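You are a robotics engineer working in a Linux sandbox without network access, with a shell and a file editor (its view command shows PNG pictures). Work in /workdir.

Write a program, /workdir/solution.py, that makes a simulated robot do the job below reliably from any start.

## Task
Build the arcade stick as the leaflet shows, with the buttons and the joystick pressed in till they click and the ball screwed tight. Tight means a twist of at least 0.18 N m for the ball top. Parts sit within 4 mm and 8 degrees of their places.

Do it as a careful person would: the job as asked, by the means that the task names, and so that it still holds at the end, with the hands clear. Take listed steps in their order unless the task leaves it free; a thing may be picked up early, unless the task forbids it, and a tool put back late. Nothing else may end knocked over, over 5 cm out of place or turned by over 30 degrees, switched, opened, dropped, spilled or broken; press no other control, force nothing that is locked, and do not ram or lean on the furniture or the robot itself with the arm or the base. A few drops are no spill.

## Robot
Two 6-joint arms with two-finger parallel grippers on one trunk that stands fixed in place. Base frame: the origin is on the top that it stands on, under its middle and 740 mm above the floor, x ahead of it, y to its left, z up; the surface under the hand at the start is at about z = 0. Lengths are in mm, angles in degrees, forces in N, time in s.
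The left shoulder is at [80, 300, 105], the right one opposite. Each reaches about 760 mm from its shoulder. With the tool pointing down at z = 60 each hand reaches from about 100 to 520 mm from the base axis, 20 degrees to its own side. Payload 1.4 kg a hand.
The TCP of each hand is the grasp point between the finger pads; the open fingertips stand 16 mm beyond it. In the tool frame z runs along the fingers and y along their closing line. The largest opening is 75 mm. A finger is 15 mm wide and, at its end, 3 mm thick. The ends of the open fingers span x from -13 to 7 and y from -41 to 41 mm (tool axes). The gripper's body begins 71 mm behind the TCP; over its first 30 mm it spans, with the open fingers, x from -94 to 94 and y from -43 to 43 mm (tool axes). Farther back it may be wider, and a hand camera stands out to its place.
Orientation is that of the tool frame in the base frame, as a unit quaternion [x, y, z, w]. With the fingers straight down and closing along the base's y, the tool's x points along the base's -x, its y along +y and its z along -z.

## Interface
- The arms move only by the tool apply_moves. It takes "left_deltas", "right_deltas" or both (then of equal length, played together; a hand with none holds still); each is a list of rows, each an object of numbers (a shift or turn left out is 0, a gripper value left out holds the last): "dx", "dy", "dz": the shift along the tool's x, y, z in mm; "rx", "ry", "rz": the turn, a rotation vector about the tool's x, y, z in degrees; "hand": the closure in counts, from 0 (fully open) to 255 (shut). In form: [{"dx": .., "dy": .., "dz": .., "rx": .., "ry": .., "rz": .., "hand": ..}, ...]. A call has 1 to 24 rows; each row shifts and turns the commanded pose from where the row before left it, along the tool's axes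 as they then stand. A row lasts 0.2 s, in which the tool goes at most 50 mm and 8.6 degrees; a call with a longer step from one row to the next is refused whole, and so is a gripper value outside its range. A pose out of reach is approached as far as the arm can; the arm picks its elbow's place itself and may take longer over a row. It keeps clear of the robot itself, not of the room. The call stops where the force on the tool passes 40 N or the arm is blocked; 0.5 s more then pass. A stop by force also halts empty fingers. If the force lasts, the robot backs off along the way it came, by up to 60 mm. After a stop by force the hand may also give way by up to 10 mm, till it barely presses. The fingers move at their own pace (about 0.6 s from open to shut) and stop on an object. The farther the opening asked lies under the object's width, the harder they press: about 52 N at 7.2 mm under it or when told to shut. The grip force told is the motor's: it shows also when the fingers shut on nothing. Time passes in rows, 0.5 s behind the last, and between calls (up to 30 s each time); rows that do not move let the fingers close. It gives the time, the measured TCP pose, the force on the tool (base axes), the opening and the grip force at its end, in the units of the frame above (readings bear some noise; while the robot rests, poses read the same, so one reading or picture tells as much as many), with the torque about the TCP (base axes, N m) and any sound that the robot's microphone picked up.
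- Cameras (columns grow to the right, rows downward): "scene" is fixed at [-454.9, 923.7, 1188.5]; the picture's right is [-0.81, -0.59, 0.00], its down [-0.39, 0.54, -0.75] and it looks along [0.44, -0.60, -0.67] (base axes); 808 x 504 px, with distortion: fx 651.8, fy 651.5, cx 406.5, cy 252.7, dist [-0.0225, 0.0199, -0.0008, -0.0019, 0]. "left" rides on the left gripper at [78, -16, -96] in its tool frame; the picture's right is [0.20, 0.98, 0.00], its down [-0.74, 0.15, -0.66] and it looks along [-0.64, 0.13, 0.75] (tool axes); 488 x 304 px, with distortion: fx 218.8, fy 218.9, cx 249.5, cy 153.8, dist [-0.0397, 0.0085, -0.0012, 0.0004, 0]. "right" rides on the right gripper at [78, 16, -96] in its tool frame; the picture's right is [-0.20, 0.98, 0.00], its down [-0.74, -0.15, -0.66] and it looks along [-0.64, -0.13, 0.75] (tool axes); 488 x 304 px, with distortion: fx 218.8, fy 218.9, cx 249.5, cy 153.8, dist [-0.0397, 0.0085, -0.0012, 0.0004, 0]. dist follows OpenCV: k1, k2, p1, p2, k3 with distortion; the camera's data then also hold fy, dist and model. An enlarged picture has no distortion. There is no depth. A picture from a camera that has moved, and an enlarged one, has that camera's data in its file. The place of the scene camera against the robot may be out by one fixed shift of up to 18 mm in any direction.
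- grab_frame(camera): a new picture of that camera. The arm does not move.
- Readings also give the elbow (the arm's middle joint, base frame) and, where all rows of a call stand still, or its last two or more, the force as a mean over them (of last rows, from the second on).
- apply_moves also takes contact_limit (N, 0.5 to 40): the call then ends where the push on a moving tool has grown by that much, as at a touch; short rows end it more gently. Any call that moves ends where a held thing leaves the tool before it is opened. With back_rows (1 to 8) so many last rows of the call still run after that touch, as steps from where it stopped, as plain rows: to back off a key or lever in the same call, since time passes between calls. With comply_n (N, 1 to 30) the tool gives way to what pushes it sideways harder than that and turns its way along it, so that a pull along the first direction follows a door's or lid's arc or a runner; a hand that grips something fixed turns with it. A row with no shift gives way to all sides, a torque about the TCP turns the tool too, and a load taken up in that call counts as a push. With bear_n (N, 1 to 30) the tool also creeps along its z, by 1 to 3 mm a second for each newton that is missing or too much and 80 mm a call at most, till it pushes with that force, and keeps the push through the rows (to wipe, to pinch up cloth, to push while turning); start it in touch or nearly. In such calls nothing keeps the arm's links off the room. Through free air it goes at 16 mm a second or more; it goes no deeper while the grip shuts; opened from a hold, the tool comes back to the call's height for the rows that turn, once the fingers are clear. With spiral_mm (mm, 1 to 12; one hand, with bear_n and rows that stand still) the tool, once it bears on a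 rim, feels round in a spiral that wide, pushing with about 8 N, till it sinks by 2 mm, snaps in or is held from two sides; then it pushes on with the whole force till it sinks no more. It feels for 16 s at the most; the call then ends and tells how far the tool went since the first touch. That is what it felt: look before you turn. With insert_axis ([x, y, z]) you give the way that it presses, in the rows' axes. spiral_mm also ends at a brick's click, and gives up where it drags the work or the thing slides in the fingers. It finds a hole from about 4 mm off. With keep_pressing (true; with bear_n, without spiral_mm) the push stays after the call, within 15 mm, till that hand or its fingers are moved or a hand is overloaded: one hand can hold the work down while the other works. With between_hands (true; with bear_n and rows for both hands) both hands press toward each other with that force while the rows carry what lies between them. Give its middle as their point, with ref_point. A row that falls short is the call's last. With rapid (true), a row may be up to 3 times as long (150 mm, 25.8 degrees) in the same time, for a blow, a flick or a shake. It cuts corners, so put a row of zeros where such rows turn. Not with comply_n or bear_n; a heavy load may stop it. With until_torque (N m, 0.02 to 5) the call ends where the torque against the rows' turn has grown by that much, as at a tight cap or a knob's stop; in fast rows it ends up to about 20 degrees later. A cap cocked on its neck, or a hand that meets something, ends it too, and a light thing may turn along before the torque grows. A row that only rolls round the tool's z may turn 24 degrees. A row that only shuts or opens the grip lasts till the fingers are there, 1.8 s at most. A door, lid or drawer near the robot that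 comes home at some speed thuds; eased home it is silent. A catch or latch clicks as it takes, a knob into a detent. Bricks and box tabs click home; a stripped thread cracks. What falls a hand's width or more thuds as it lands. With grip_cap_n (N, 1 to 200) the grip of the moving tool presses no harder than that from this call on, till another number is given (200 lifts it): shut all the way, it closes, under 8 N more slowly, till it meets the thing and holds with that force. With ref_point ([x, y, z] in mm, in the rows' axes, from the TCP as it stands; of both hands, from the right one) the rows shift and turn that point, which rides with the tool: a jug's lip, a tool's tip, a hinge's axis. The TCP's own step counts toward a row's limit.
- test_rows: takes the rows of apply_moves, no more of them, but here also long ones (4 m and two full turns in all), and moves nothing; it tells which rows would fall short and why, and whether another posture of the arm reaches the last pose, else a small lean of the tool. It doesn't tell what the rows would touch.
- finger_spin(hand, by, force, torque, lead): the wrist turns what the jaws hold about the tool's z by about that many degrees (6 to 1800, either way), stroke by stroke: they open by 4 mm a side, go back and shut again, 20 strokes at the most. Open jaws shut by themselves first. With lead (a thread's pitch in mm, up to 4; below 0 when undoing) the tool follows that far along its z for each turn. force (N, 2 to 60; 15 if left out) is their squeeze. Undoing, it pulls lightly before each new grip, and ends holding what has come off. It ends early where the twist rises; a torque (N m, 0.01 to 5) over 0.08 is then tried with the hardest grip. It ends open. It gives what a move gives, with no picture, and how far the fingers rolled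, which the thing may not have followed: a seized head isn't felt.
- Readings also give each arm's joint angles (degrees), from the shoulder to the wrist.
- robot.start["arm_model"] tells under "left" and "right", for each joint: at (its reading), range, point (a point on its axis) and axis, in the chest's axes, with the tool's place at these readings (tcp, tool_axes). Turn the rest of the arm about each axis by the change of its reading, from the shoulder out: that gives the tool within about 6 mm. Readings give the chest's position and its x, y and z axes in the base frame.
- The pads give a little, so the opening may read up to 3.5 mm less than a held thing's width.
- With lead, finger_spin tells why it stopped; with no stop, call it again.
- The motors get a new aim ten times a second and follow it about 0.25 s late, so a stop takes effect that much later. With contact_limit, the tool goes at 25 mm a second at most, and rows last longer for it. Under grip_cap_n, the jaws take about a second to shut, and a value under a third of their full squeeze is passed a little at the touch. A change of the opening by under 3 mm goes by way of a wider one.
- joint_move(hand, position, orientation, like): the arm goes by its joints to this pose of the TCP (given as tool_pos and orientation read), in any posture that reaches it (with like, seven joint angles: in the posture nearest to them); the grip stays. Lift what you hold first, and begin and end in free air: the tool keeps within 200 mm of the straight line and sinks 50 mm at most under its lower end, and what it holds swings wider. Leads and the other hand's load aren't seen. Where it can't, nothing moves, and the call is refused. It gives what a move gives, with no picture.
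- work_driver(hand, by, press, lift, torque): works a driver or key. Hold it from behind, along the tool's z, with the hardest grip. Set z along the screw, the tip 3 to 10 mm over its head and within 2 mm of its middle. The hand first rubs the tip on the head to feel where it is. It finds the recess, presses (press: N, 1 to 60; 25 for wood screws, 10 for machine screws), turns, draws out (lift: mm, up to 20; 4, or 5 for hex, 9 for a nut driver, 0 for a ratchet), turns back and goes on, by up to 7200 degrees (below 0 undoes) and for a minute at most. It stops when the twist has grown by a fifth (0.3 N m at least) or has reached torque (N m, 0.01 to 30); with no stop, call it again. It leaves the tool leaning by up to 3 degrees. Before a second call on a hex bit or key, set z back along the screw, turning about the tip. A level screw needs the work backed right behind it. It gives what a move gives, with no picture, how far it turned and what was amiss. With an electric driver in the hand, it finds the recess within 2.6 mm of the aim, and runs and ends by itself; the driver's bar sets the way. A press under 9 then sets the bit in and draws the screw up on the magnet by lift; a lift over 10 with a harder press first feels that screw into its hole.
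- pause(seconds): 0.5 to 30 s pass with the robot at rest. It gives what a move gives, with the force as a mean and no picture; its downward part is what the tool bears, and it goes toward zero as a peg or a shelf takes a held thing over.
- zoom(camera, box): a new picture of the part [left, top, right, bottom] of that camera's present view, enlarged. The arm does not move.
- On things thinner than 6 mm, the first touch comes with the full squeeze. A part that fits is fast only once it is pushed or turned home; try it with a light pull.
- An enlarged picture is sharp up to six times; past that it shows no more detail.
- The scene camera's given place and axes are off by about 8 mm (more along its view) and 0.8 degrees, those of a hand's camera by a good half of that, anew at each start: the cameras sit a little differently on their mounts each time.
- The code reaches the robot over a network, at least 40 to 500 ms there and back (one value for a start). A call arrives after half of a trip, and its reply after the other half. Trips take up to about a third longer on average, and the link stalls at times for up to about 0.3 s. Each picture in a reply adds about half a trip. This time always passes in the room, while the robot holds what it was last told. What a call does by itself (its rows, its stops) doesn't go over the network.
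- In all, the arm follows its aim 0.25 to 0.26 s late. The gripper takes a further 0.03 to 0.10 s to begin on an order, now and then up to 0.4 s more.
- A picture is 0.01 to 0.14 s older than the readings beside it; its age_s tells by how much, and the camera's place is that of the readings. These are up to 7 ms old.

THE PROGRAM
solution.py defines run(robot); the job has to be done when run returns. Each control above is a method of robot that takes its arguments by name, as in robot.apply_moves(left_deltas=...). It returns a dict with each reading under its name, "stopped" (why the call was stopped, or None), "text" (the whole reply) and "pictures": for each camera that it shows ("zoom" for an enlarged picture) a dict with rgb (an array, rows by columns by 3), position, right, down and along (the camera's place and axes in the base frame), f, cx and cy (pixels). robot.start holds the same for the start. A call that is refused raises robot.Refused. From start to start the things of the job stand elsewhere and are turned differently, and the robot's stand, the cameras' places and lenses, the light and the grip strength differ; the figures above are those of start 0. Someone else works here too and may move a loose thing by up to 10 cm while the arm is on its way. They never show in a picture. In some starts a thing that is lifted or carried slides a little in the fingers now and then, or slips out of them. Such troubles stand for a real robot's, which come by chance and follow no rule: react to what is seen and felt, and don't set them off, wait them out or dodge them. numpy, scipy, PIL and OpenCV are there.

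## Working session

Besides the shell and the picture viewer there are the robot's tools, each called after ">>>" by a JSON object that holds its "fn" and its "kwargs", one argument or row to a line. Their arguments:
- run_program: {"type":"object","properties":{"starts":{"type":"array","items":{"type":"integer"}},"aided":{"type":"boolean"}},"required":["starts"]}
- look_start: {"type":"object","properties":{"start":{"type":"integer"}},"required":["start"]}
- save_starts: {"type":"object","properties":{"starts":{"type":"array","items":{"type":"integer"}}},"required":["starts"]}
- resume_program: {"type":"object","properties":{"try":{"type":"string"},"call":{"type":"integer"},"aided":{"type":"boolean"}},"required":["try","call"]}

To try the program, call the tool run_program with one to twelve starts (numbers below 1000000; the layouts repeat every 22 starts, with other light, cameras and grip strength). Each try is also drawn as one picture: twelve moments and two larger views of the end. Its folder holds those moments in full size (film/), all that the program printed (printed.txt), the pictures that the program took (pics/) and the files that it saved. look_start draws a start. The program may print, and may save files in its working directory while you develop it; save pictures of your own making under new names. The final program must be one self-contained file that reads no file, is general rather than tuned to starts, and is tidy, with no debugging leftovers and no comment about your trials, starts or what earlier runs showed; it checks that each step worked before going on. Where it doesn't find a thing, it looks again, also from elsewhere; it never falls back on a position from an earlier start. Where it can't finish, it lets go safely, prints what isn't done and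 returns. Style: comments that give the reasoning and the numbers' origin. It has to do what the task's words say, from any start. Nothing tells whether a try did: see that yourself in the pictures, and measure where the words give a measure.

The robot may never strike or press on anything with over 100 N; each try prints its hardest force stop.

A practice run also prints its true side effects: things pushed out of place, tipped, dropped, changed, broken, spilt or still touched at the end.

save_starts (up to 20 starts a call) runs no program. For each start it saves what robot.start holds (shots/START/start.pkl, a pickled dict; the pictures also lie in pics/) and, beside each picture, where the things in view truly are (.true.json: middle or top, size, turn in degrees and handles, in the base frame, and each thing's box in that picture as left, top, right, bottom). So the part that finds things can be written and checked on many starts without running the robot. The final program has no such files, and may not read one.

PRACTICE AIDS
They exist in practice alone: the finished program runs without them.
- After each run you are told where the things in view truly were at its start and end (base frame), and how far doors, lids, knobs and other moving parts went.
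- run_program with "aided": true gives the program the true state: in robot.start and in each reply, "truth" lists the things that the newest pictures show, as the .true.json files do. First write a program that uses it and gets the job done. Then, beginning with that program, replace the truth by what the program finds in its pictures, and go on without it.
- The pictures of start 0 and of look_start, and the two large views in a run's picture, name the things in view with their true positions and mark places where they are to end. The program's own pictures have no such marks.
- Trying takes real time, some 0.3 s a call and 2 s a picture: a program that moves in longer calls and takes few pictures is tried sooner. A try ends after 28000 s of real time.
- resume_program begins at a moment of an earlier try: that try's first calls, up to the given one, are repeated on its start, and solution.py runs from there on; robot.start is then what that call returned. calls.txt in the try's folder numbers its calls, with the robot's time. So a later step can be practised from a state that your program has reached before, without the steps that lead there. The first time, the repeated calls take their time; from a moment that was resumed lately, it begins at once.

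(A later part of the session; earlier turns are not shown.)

```bash
cd /workdir && sed -n 1,620p solution.py
```

```text
"""Builds the arcade stick that the leaflet shows.

Lengths are in mm, forces in N and angles in radians unless a comment says otherwise.
A pose is a 4 x 4 matrix.  A part's frame has its origin in the middle of its foot; the
case's frame has it in the middle of the top plate, x along the long side.
"""
import itertools
from collections import namedtuple
from dataclasses import dataclass

import cv2
import numpy as np
from scipy.optimize import least_squares
from scipy.spatial.transform import Rotation

DEGREE = np.pi / 180
UP = np.array([0.0, 0.0, 1.0])


class Setback(Exception):
    """A step did not work out; the job can go on after a new look."""


class Refusal(Setback):
    """The robot has refused a call, and nothing has moved."""


# ---------------------------------------------------------------- geometry

def turn(vector):
    vector = np.array(vector, float)
    return Rotation.from_rotvec(vector.reshape(-1, 3)).as_matrix().reshape(vector.shape + (3,))


def turn_vector(matrix):
    return Rotation.from_matrix(matrix.reshape(-1, 3, 3)).as_rotvec().reshape(matrix.shape[:-1])


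def pose(rotation, position):
    rotation, position = np.asarray(rotation, float), np.asarray(position, float)
    result = np.zeros(np.broadcast_shapes(rotation.shape[:-2], position.shape[:-1]) + (4, 4))
    result[..., :3, :3], result[..., :3, 3], result[..., 3, 3] = rotation, position, 1
    return result


def inverse(frame):
    return np.linalg.inv(frame)


def shift(x=0.0, y=0.0, z=0.0):
    return pose(np.eye(3), (x, y, z))


def upright(x, y, z=0.0, yaw=0.0):
    return pose(turn(np.multiply.outer(yaw, UP)), np.stack(np.broadcast_arrays(x, y, z), -1))


def twist(step):
    """The pose for a shift and a rotation vector."""
    return pose(turn(step[..., 3:6]), step[..., :3])


def untwist(frame):
    return np.concatenate([frame[..., :3, 3], turn_vector(frame[..., :3, :3])], -1)


def carry(frame, points):
    return np.asarray(points, float) @ np.swapaxes(frame[..., :3, :3], -1, -2) + frame[..., None, :3, 3]


def place_of(frame):
    return frame[..., :3, 3]


def yaw_of(frame):
    """Told by the y axis, which stays level on a leaning hand and on a part that has fallen over."""
    return np.arctan2(-frame[..., 0, 1], frame[..., 1, 1])


def tilt_of(frame):
    return np.arccos(np.clip(frame[..., 2, 2], -1, 1))


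def length(vector):
    return np.linalg.norm(vector, axis=-1)


def apart(first, second):
    """The level distance between two points."""
    return length((first - second)[..., :2])


def unit(vector):
    return vector / np.maximum(length(vector), 1e-9)[..., None]


def level(vector):
    return vector * np.array([1.0, 1.0, 0.0])


def wrap(angle, period=2 * np.pi):
    return (angle + period / 2) % period - period / 2


def hand_turn(yaw, pitch):
    """Fingers down, the camera looking along `yaw`, the tips swung that way by `pitch`."""
    swing = turn(np.multiply.outer(pitch, [0, -1, 0]))
    return turn(np.multiply.outer(yaw, UP)) @ swing @ np.diag([-1.0, 1.0, -1.0])


def ring(radius, z=0.0, count=48):
    angle = np.arange(count) * 2 * np.pi / count
    return np.column_stack([radius * np.cos(angle), radius * np.sin(angle), np.full(count, z)])


def drum(radius, low, high):
    return np.vstack([ring(radius, low), ring(radius, high)])


def block(*axes):
    return np.array(list(itertools.product(*axes)), float)


# ---------------------------------------------------------------- the arm

# Measured on this kind of arm: the motors' stiffness (N m/rad) and how far the aim has to lead
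# a joint before its friction lets go.  Each N m of weight on a joint adds friction, and droop.
STIFFNESS = np.array([80.0, 80.0, 80.0, 10.0, 10.0, 10.0])
FRICTION = np.array([0.35, 0.24, 0.24, 0.53, 0.58, 0.55]) * DEGREE
LOAD_FRICTION = np.array([0, 0.11, 0.11, 0.3, 0, 0]) * DEGREE
DROOP = np.array([0, 0.025, 0.025, 0.15, 0, 0]) * DEGREE
# The joints' true angles differ from their readings by an offset, a sag under the
# arm's weight (per N m) and play in the gears.  These are the usual values and their
# spread; the calibration finds the present ones.
USUAL_ERRORS = np.array([[0, 0, 0, 0, 0, 0],
                         [0, 0.06, 0.12, 0.4, 0.7, 0],
                         [0.1, 0.05, 0.05, 0.08, 0.08, 0.15]]) * DEGREE
ERROR_SPREAD = np.array([[2.5, 2.5, 2.5, 2.5, 2.5, 2.5],
                         [0.001, 0.05, 0.06, 0.25, 0.25, 0.001],
                         [0.06, 0.04, 0.04, 0.06, 0.06, 0.15]]) * DEGREE
# The arm's foot may also stand off its place and lean (three shifts, three turns).
USUAL_FOOT = np.array([0, 0, 0, 0, -0.8 * DEGREE, 0])
FOOT_SPREAD = np.array([10, 4, 3, 0.5 * DEGREE, 0.5 * DEGREE, 1e-4])
# Rough masses (kg) of the links behind joints 2 to 6, only for the shape of the sag.
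LINK_MASSES = np.array([1.3, 1.0, 0.45, 0.4, 0.7])
# An aim beyond a joint's range is clipped and so lost track of; friction lead and
# the controller's scatter need this much room.
LIMIT_ROOM = 2.5 * DEGREE
FULL_OPENING = 75.0


class Link:
    """The robot's controls.  A refusal becomes a Setback, and sounds are kept till they are cleared."""

    def __init__(self, robot):
        self.robot, self.start, self.heard = robot, robot.start, ""

    def call(self, control, **arguments):
        try:
            reply = getattr(self.robot, control)(**arguments)
        except self.robot.Refused as refusal:
            raise Refusal(f"{control} was refused: {refusal}") from None
        self.heard += f" {reply.get('heard') or ''}"
        return reply


class Arm:
    """One arm, steered joint by joint.

    The robot only takes steps of a commanded pose and never tells that pose, so it is
    set once by joint_move and from then on kept here as the joint angles `aim`.
    """

    def __init__(self, link, side):
        self.link, self.side = link, side
        model = link.start["arm_model"][side]
        chest = np.array(link.start["chest position"], float)
        self.used = [i for i, (low, high) in enumerate(model["range"]) if low < high]
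        self.at = np.radians(model["at"])[self.used]
        self.limits = np.radians(model["range"])[self.used].T
        self.points = np.array(model["point"])[self.used] + chest
        self.axes = unit(np.array(model["axis"])[self.used])
        rotation = Rotation.from_matrix(np.transpose(model["tool_axes"])).as_matrix()
        self.tool_at = pose(rotation, model["tcp"] + chest)
        self.screws = np.zeros((6, 4, 4))
        self.screws[:, :3, :3] = np.cross(np.eye(3), self.axes[:, None])
        self.screws[:, :3, 3] = np.cross(self.points, self.axes)
        self.base = self.points[0]
        self.sense = np.sign(self.axes[0, 2])   # the arms are mirrored: joint 1 counts inward on both
        self.room_outside = side == "left"      # on the right there may be a wall close by
        self.errors, self.foot = USUAL_ERRORS.copy(), np.eye(4)
        self.given_mount = inverse(self.tool_at) @ camera_pose(link.start["pictures"][side])
        self.mount = self.given_mount
        self.aim = None
        self.way = np.zeros(6)    # -1 to 1: on which side of its play each gear stands
        self.q = self.at
        self.read(link.start)

    # ---- kinematics; all of it also works on stacks of postures

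    def links(self, q):
        """How each link has moved from the model's posture."""
        angle = (q - self.at)[..., None, None]
        steps = np.eye(4) + np.sin(angle) * self.screws + (1 - np.cos(angle)) * (self.screws @ self.screws)
        for i in range(1, 6):
            steps[..., i, :, :] = steps[..., i - 1, :, :] @ steps[..., i, :, :]
        return steps

    def nominal(self, q):
        return self.links(q)[..., 5, :, :] @ self.tool_at

    def chain(self, q):
        """The tool's pose and each joint's axis and point."""
        links = self.links(q)
        axes = np.einsum("...ij,...j->...i", links[..., :3, :3], self.axes)
        points = np.einsum("...ij,...j->...i", links[..., :3, :3], self.points) + place_of(links)
        return links[..., 5, :, :] @ self.tool_at, axes, points

    def jacobian(self, q):
        tool, axes, points = self.chain(q)
        columns = np.concatenate([np.cross(axes, place_of(tool)[..., None, :] - points), axes], -1)
        return tool, np.swapaxes(columns, -1, -2)

    def moments(self, q):
        """The weight's moment about each joint, in N m."""
        tool, axes, points = self.chain(q)
        hand = carry(tool, [[-38, 0, -110]])
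        centres = np.concatenate([(points[..., 1:3, :] + points[..., 2:4, :]) / 2, points[..., 4:, :], hand], -2)
        levers = centres[..., None, :, :] - points[..., :, None, :]
        borne = np.triu(np.ones((6, 5)), -1) * LINK_MASSES * 9.81e-3
        return (np.cross(np.einsum("...jmk,jm->...jk", levers, borne), -UP) * axes).sum(-1)

    def bend(self, q, way=0.0, errors=None):
        """True minus read joint angles."""
        offset, sag, play = self.errors if errors is None else errors
        return offset + sag * self.moments(q) - play * way

    def aim_for(self, q, sides=0.0):
        """The aim that brings joints to q which turn to these sides (-1 or 1), and holds the others (0)."""
        moments = self.moments(q)
        return q + sides * (FRICTION + LOAD_FRICTION * np.abs(moments)) - DROOP * moments

    def tool_for(self, q, way=0.0):
        return self.foot @ self.nominal(q + self.bend(q, way))

    def true_chain(self, q, way=0.0):
        tool, axes, points = self.chain(q + self.bend(q, way))
        return self.foot @ tool, axes @ self.foot[:3, :3].T, carry(self.foot, points)

    @property
    def tool(self):
        return self.tool_for(self.q, self.way)

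    def solve(self, targets):
        """Joint readings that truly put the tool at these poses, and whether they exist."""
        targets = inverse(self.foot) @ targets
        wrist = carry(targets, [[-44, 0, -166]])[..., 0, :] - self.base
        heading = np.arctan2(wrist[..., 1], wrist[..., 0])
        q = np.zeros(heading.shape + (6,)) + np.array([0, 15, 90, 60, 90, 0]) * DEGREE
        q[..., 0] = self.sense * heading
        q[..., 5] = self.sense * wrap(heading - yaw_of(targets))
        weight = np.array([1, 1, 1, 200, 200, 200])   # a radian counts as the hand's length
        for _ in range(16):
            tool, jacobian = self.jacobian(q)
            miss = weight * self.difference(tool, targets)
            jacobian = jacobian * weight[:, None]
            across = np.swapaxes(jacobian, -1, -2)
            step = np.linalg.solve(across @ jacobian + 9 * np.eye(6), across @ miss[..., None])[..., 0]
            q = q + step / np.maximum(1, np.abs(step).max(-1, keepdims=True) / 0.4)
        q = q - self.bend(q - self.bend(q))
        return q, (length(miss) < 0.1) & (self.range_left(q) > 0)

    @staticmethod
    def difference(start, end):
        rotation = end[..., :3, :3] @ np.swapaxes(start[..., :3, :3], -1, -2)
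        return np.concatenate([place_of(end) - place_of(start), turn_vector(rotation)], -1)

    def range_left(self, q):
        room = np.minimum(q - self.limits[0], self.limits[1] - q).min(-1) - LIMIT_ROOM
        return np.minimum(room, q[..., 2] - 15 * DEGREE)   # a straight elbow cannot be steered

    # ---- readings

    def read(self, reply):
        def value(name):
            return np.array(reply[self.side + "_" + name], float)

        # The angles are told to 0.1 degree (0.7 mm at the tool), the tool's place to
        # 0.1 mm: weigh each by its rounding.
        q = np.radians(value("joint angles")[self.used])
        told = pose(Rotation.from_quat(value("orientation")).as_matrix(), value("tool_pos"))
        tool, jacobian = self.jacobian(q)
        weight = np.array([1, 1, 1, 80, 80, 80]) / 0.05
        system = np.vstack([jacobian * weight[:, None], np.eye(6) / (0.03 * DEGREE)])
        q = q + np.linalg.lstsq(system, np.r_[weight * self.difference(tool, told), np.zeros(6)], rcond=None)[0]
        self.arrive(q)
        self.opening = float(value("opening"))
        self.force = value("mean force" if self.side + "_mean force" in reply else "force")
        self.torque = value("torque")
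        return reply

    def read_picture(self, picture):
        """The arm creeps on by a mm or two after a move; a picture's data tell where it has got to."""
        tool, jacobian = self.jacobian(self.q)
        miss = self.difference(tool, camera_pose(picture) @ inverse(self.given_mount))
        self.arrive(self.q + np.linalg.solve(jacobian, miss))
        return picture

    def arrive(self, q):
        self.way = np.clip(self.way + (q - self.q) / (0.2 * DEGREE), -1, 1)
        self.q = q

    # ---- motion

    def move(self, control, **arguments):
        """Makes a call that moves the arm.  Till it has run to its end, the commanded pose is unknown."""
        self.aim = None
        reply = self.read(self.link.call(control, **arguments))
        if reply["stopped"]:
            raise Setback(f"the {self.side} arm was stopped: {reply['stopped']}")
        if "out of reach" in reply["text"]:
            raise Setback(f"the {self.side} arm has fallen short")

    def aim_at(self, aim):
        """Sets the commanded pose outright."""
        aim = np.clip(aim, self.limits[0] + DEGREE / 2, self.limits[1] - DEGREE / 2)
        target = self.nominal(aim)
        self.move("joint_move", hand=self.side, position=place_of(target).tolist(),
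                  orientation=Rotation.from_matrix(target[:3, :3]).as_quat().tolist())
        self.aim = aim

    def relax(self):
        self.aim_at(self.aim_for(self.q))

    def anchor(self):
        """Makes the commanded pose known again, without moving the arm."""
        if self.aim is not None:
            return
        try:
            self.relax()
        except Refusal:
            # The arm stands at the edge of what the robot allows; a step toward the middle of its reach leaves it.
            out = level(place_of(self.tool) - self.base)
            self.play(np.r_[12 * (np.sign(300 - length(out)) * unit(out) + UP) @ self.tool[:3, :3], 0, 0, 0][None])
            self.relax()

    def play(self, steps, opening=None, **options):
        rows = [dict(zip(("dx", "dy", "dz", "rx", "ry", "rz"), np.r_[step[:3], np.degrees(step[3:])].tolist()))
                for step in steps.round(9)]
        if opening is not None:
            rows[0]["hand"] = int(round(255 * (1 - np.clip(opening / FULL_OPENING, 0, 1))))
        for first in range(0, len(rows), 24):
            self.move("apply_moves", **{self.side + "_deltas": rows[first:first + 24]}, **options)

    def send(self, aims, opening=None, **options):
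        """Plays these aims, a row each (more where a step is too long for one)."""
        path = [self.aim]
        for aim in np.clip(aims, self.limits[0] + DEGREE / 2, self.limits[1] - DEGREE / 2):
            for count in itertools.count(1):
                part = np.linspace(path[-1], aim, count + 1)
                steps = self.steps(part)
                if length(steps[:, :3]).max() < 49 and length(steps[:, 3:]).max() < 8.5 * DEGREE:
                    break
            path += list(part[1:])
        self.play(self.steps(np.array(path)), opening, **options)
        self.aim = path[-1]

    def steps(self, path):
        tools = self.nominal(path)
        return untwist(inverse(tools[:-1]) @ tools[1:])

    def follow(self, postures, pace=30.0, opening=None, wait=0, free=True, **options):
        """Goes through these postures at `pace` mm a row, leading each joint by its friction.

        It first waits so many rows for the fingers.  A move that isn't `free` may be held back.
        """
        self.anchor()
        path = np.vstack([self.q, postures])
        steps = self.steps(path)
        # 4.5 mm count as a degree, so that turns of the hand take their time too.
        spans = np.maximum.reduce([length(steps[:, :3]), length(steps[:, 3:]) * 260,
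                                   np.abs(np.diff(path, axis=0)).max(1) * 200])
        along = np.r_[0, np.cumsum(spans + 1e-6)]
        count = int(np.ceil(along[-1] / pace)) + (2 if along[-1] > 8 else 0)
        speed = np.minimum(np.minimum(np.arange(count) + 1.0, count - np.arange(count) - 0.5), 2.0)
        marks = np.r_[0, np.cumsum(speed)] / speed.sum() * along[-1]
        path = np.column_stack([np.interp(marks, along, joint) for joint in path.T])
        rest = self.aim_for(self.q)
        sides, aims = np.clip((self.aim - rest) / (self.aim_for(self.q, 1) - rest), -1, 1), []
        for before, after in zip(path, path[1:]):
            sides = np.where(np.abs(after - before) > 0.03 * DEGREE, np.sign(after - before), sides)
            aims.append(self.aim_for(after, sides))
        self.send([self.aim] * wait + aims + aims[-1:], opening, **options)
        short = length(place_of(self.nominal(path[-1]) - self.nominal(self.q)))
        # Friction alone leaves up to about 10 mm.
        if free and short > 16:
            self.aim = None
            raise Setback(f"the {self.side} arm is held back")
        # Each row adds a little scatter to the robot's own aim; where the joints end tells of it.
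        moved = free & (np.abs(path[-1] - path[max(0, count - 2)]) > 0.4 * DEGREE)
        self.aim = self.aim - np.where(moved, 0.5 * np.clip(path[-1] - self.q, -DEGREE, DEGREE), 0)

    def line(self, target, start=None):
        """Postures along the straight way to a pose of the tool, or None."""
        start = self.tool if start is None else start
        step = self.difference(start, target)
        share = np.linspace(0, 1, int(max(length(step[:3]), 200 * length(step[3:])) / 12) + 2)[1:, None]
        q, found = self.solve(pose(turn(share * step[3:]) @ start[:3, :3], place_of(start) + share * step[:3]))
        return q if found[-1] and found.mean() > 0.6 else None

    def go(self, target, pace=14.0, opening=None, wait=0, free=True):
        postures = self.line(target)
        if postures is None:
            raise Setback(f"the {self.side} arm cannot reach {place_of(target).round()}")
        self.follow(postures, pace, opening, wait, free)

    def fingers(self, opening, rows=3, **options):
        self.anchor()
        self.send([self.aim] * rows, opening, **options)

    def nudge(self, step):
        """Turns some joints by a little, while the others rest inside their friction.

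        Rows scatter by about 1 mm; joint_move repeats to a third of that.
        """
        self.aim_at(self.aim_for(self.q + step, np.sign(step)))
        self.read(self.link.call("pause", seconds=0.5))   # the wrist creeps for that long

    def levers(self, point):
        """Where a point that rides with the tool is, and how each joint moves it (a row each)."""
        tool, axes, points = self.true_chain(self.q, self.way)
        here = carry(tool, [point])[0]
        return here, np.cross(axes, here - points)

    def sink(self, point, depth):
        """Lowers a point of the tool by the shoulder alone, which moves it nearly straight down."""
        self.nudge(np.eye(6)[1] * -depth / self.levers(point)[1][1, 2])

    def poise(self, tool, point, depth):
        """Goes to where sinking a point of the tool by `depth` brings the tool to this pose."""
        q = self.solve(tool)[0]
        _, axes, points = self.true_chain(q)
        q[1] += depth / np.cross(axes[1], carry(tool, [point])[0] - points[1])[2]
        self.follow(q[None], 8.0, free=False)

    def trim(self, point, goal, above=0.0, across=0.45, yaw=None, tries=5):
        """Holds a point of the tool so high above `goal` that sinking brings it there.

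        The two wrist joints do it, at the cost of a quarter degree of tilt for each mm:
        they are the ones that can make small steps.
        """
        for _ in range(tries):
            here, levers = self.levers(point)
            step = np.zeros(6)
            if yaw is not None:
                step[5] = self.sense * wrap(yaw_of(self.tool) - yaw)
                step[5] *= abs(step[5]) > 0.25 * DEGREE
            step[[1, 3, 4]] = np.linalg.solve(levers[[1, 3, 4]].T, goal - here - levers[5] * step[5])
            step[1] += above / levers[1, 2]
            effect = length(levers * step[:, None])
            step[:5] *= (effect > [0, 2, 0, across, across, 0])[:5]
            if not step.any():
                return
            if max(effect[3], effect[4]) > 4:
                miss = np.r_[goal + above * UP - here, 0, 0, 0]
                step = np.linalg.lstsq(self.jacobian(self.q)[1], miss, rcond=None)[0]
                step *= np.abs(step) > 0.1 * DEGREE
            self.nudge(step)

    def lead_for(self, point, force, torque=np.zeros(3)):
        """How far the aim has to lead each joint for a point of the tool to push and twist so hard.

        Led by just that, the soft wrist doesn't swerve.
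        """
        axes = self.true_chain(self.q, self.way)[1]
        return (self.levers(point)[1] @ force / 1000 + axes @ torque) / STIFFNESS

    def press(self, point, force, rows=3):
        """Pushes straight down at a point that already touches, the force growing evenly."""
        self.anchor()
        goal = self.aim_for(self.q, np.eye(6)[1]) + self.lead_for(point, -force * UP)
        self.send(list(np.linspace(self.aim, goal, rows + 1)[1:]) + [goal])

    def wring(self, torque):
        """Twists clockwise about the upright, with that torque at most; returns what the thing bears at rest."""
        lead = self.lead_for(np.zeros(3), np.zeros(3), -torque * UP)
        self.aim_at(self.aim_for(self.q, np.eye(6)[5] * np.sign(lead)) + lead)
        self.read(self.link.call("pause", seconds=0.5))
        return self.torque[2]


# ---------------------------------------------------------------- pictures and edge fitting

def camera_pose(picture):
    axes = np.column_stack([picture["right"], picture["down"], picture["along"]])
    return pose(Rotation.from_matrix(axes).as_matrix(), picture["position"])


def sample(image, pixels):
    pixels = np.asarray(pixels, np.float32)
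    grid = pixels.reshape(len(pixels), -1, 2)
    values = cv2.remap(image, grid[..., 0], grid[..., 1], cv2.INTER_LINEAR, borderMode=cv2.BORDER_REPLICATE)
    return values.reshape(pixels.shape[:-1] + image.shape[2:])


class View:
    """A picture of a hand's camera, with the posture that it was taken in."""

    def __init__(self, picture, arm):
        self.arm, self.q, self.way, self.opening = arm, arm.q, arm.way, arm.opening
        image = cv2.GaussianBlur(np.asarray(picture["rgb"], np.float32), (0, 0), 0.7)
        # The brightest greys (table, paper or case) give the white point and the level.
        least = image[::3, ::3].reshape(-1, 3)
        order = np.argsort(least.min(1))
        white = least[order[int(0.75 * len(order)):int(0.95 * len(order))]].mean(0)
        self.image = image / np.maximum(white, 1)
        self.size = np.array(image.shape[1::-1])
        self.focal = np.array([picture["f"], picture.get("fy", picture["f"])])
        self.centre = np.array([picture["cx"], picture["cy"]])
        self.distortion = np.array(picture.get("dist", np.zeros(5)), float)
        self.locate()

    def locate(self):
        self.tool = self.arm.tool_for(self.q, self.way)
        self.camera = self.tool @ self.arm.mount
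        self.eye = place_of(self.camera)

    def depth(self, points):
        return (points - self.eye) @ self.camera[:3, 2]

    def sharpness(self, points):
        """Pixels per mm."""
        return self.focal[0] / length(points - self.eye)

    def pixels(self, points):
        local = (np.asarray(points, float) - self.eye) @ self.camera[:3, :3]
        x, y = np.moveaxis(local[..., :2] / np.maximum(local[..., 2:], 1), -1, 0)
        k1, k2, p1, p2 = self.distortion[:4]
        r2 = np.minimum(x * x + y * y, 3)   # the lens model holds only within the picture
        gain = 1 + k1 * r2 + k2 * r2 * r2
        cross = 2 * np.clip(x * y, -2, 2)
        bent = [x * gain + p1 * cross + p2 * (r2 + 2 * np.minimum(x * x, 3)),
                y * gain + p2 * cross + p1 * (r2 + 2 * np.minimum(y * y, 3))]
        return np.stack(bent, -1) * self.focal + self.centre

    def on_plane(self, pixels, z):
        flat = (np.reshape(pixels, (-1, 1, 2)) - self.centre) / self.focal
        flat = cv2.undistortPoints(flat, np.eye(3), self.distortion).reshape(-1, 2)
        rays = np.column_stack([flat, np.ones(len(flat))]) @ self.camera[:3, :3].T
        return self.eye + rays * ((z - self.eye[2]) / np.minimum(rays[:, 2:], -1e-3))

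    def within(self, pixels, border=3):
        return ((pixels > border) & (pixels < self.size - 1 - border)).all(-1)

    def hull(self, points):
        """The corners of a convex body's outline: their numbers, pixels and the sides' normals."""
        pixels = self.pixels(points)
        numbers = cv2.convexHull(pixels.astype(np.float32), returnPoints=False)[:, 0]
        corners = pixels[numbers]
        sides = np.roll(corners, -1, 0) - corners
        return numbers, corners, unit(sides[:, ::-1] * [1, -1])

    def cover(self, bodies=(), margin=3):
        """A mask of what the hand, and these convex bodies, hide."""
        mask = np.zeros(self.size[::-1], np.uint8)
        for body in [carry(self.tool, piece.points) for piece in hand_pieces(self.opening)] + list(bodies):
            body = body[self.depth(body) > 10]
            if len(body) > 2:
                cv2.fillConvexPoly(mask, np.clip(self.hull(body)[1], -9999, 9999).round().astype(np.int32), 1)
        return cv2.dilate(mask, np.ones((2 * margin + 1,) * 2, np.uint8))

    def shows(self, points, mask):
        pixels = self.pixels(points)
        return self.within(pixels) & (self.depth(points) > 20) & (sample(mask, pixels) == 0)


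# A convex piece of a model.  `tint` is the direction in RGB in which its inside differs
# from what lies around it, None where it only hides other pieces.  A `solid` piece hides
# all outlines that run inside its own, a flat one only those below it.  `wall` is the depth
# of a hole's wall.  A patch on a side shows only from where it `faces`.  `either` is how
# much an edge counts that is only lighter or darker, as on bare metal.
Piece = namedtuple("Piece", "points tint solid wall faces either", defaults=(True, 0.0, None, 0.0))
DARK, GREY = -np.ones(3) / 3, np.zeros(3)
Fit = namedtuple("Fit", "pose information support count")


def hand_pieces(opening):
    """The fingers and the gripper's body in the tool's frame, as measured from the side."""
    pieces = [Piece(block((-94, 7), (-70, 70), (-64, -90)), None)]
    for side in (-1, 1):
        def cut(z, back, thick):
            inner = side * opening / 2
            front = 6.5 if z > 0 else 7.0
            return [(front, inner, z), (front, inner + side * thick, z), (back, inner, z), (back, inner + side, z)]

        tip, bend, waist = cut(16, -6.1, 2.7), cut(-11.8, -27.4, 7.2), cut(-30, -39.9, 14.8)
        root = cut(-52, -80, 25) + cut(-70, -94, 25)
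        pieces += [Piece(np.array(tip + bend), DARK), Piece(np.array(bend + waist), DARK),
                   Piece(np.array(waist + root), None)]
    return pieces


def trace(view, frame, pieces, mask):
    """Points on the visible outlines of a model, with normals, tints and weights."""
    hulls = [view.hull(carry(frame, piece.points)) for piece in pieces]
    eye, found = carry(inverse(frame), [view.eye])[0], []
    for piece, (numbers, corners, normals) in zip(pieces, hulls):
        if piece.tint is None or not view.within(corners, -40).any():
            continue
        sides = length(np.roll(corners, -1, 0) - corners)
        # A patch that is turned away, or under 8 pixels across, has no clear edges.
        if piece.faces is not None and (unit(eye - piece.points[0]) @ piece.faces < 0.3 or sides.sum() < 25):
            continue
        along = np.r_[0, np.cumsum(sides)]
        count = int(np.clip(along[-1] / 3, 12, 140))
        marks = (np.arange(count) + 0.5) * along[-1] / count
        side = np.searchsorted(along, marks) - 1
        share = ((marks - along[side]) / sides[side])[:, None]
        points = piece.points[numbers[side]] * (1 - share) + piece.points[np.roll(numbers, -1)[side]] * share
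        normals, weights = normals[side], np.ones(count)
```

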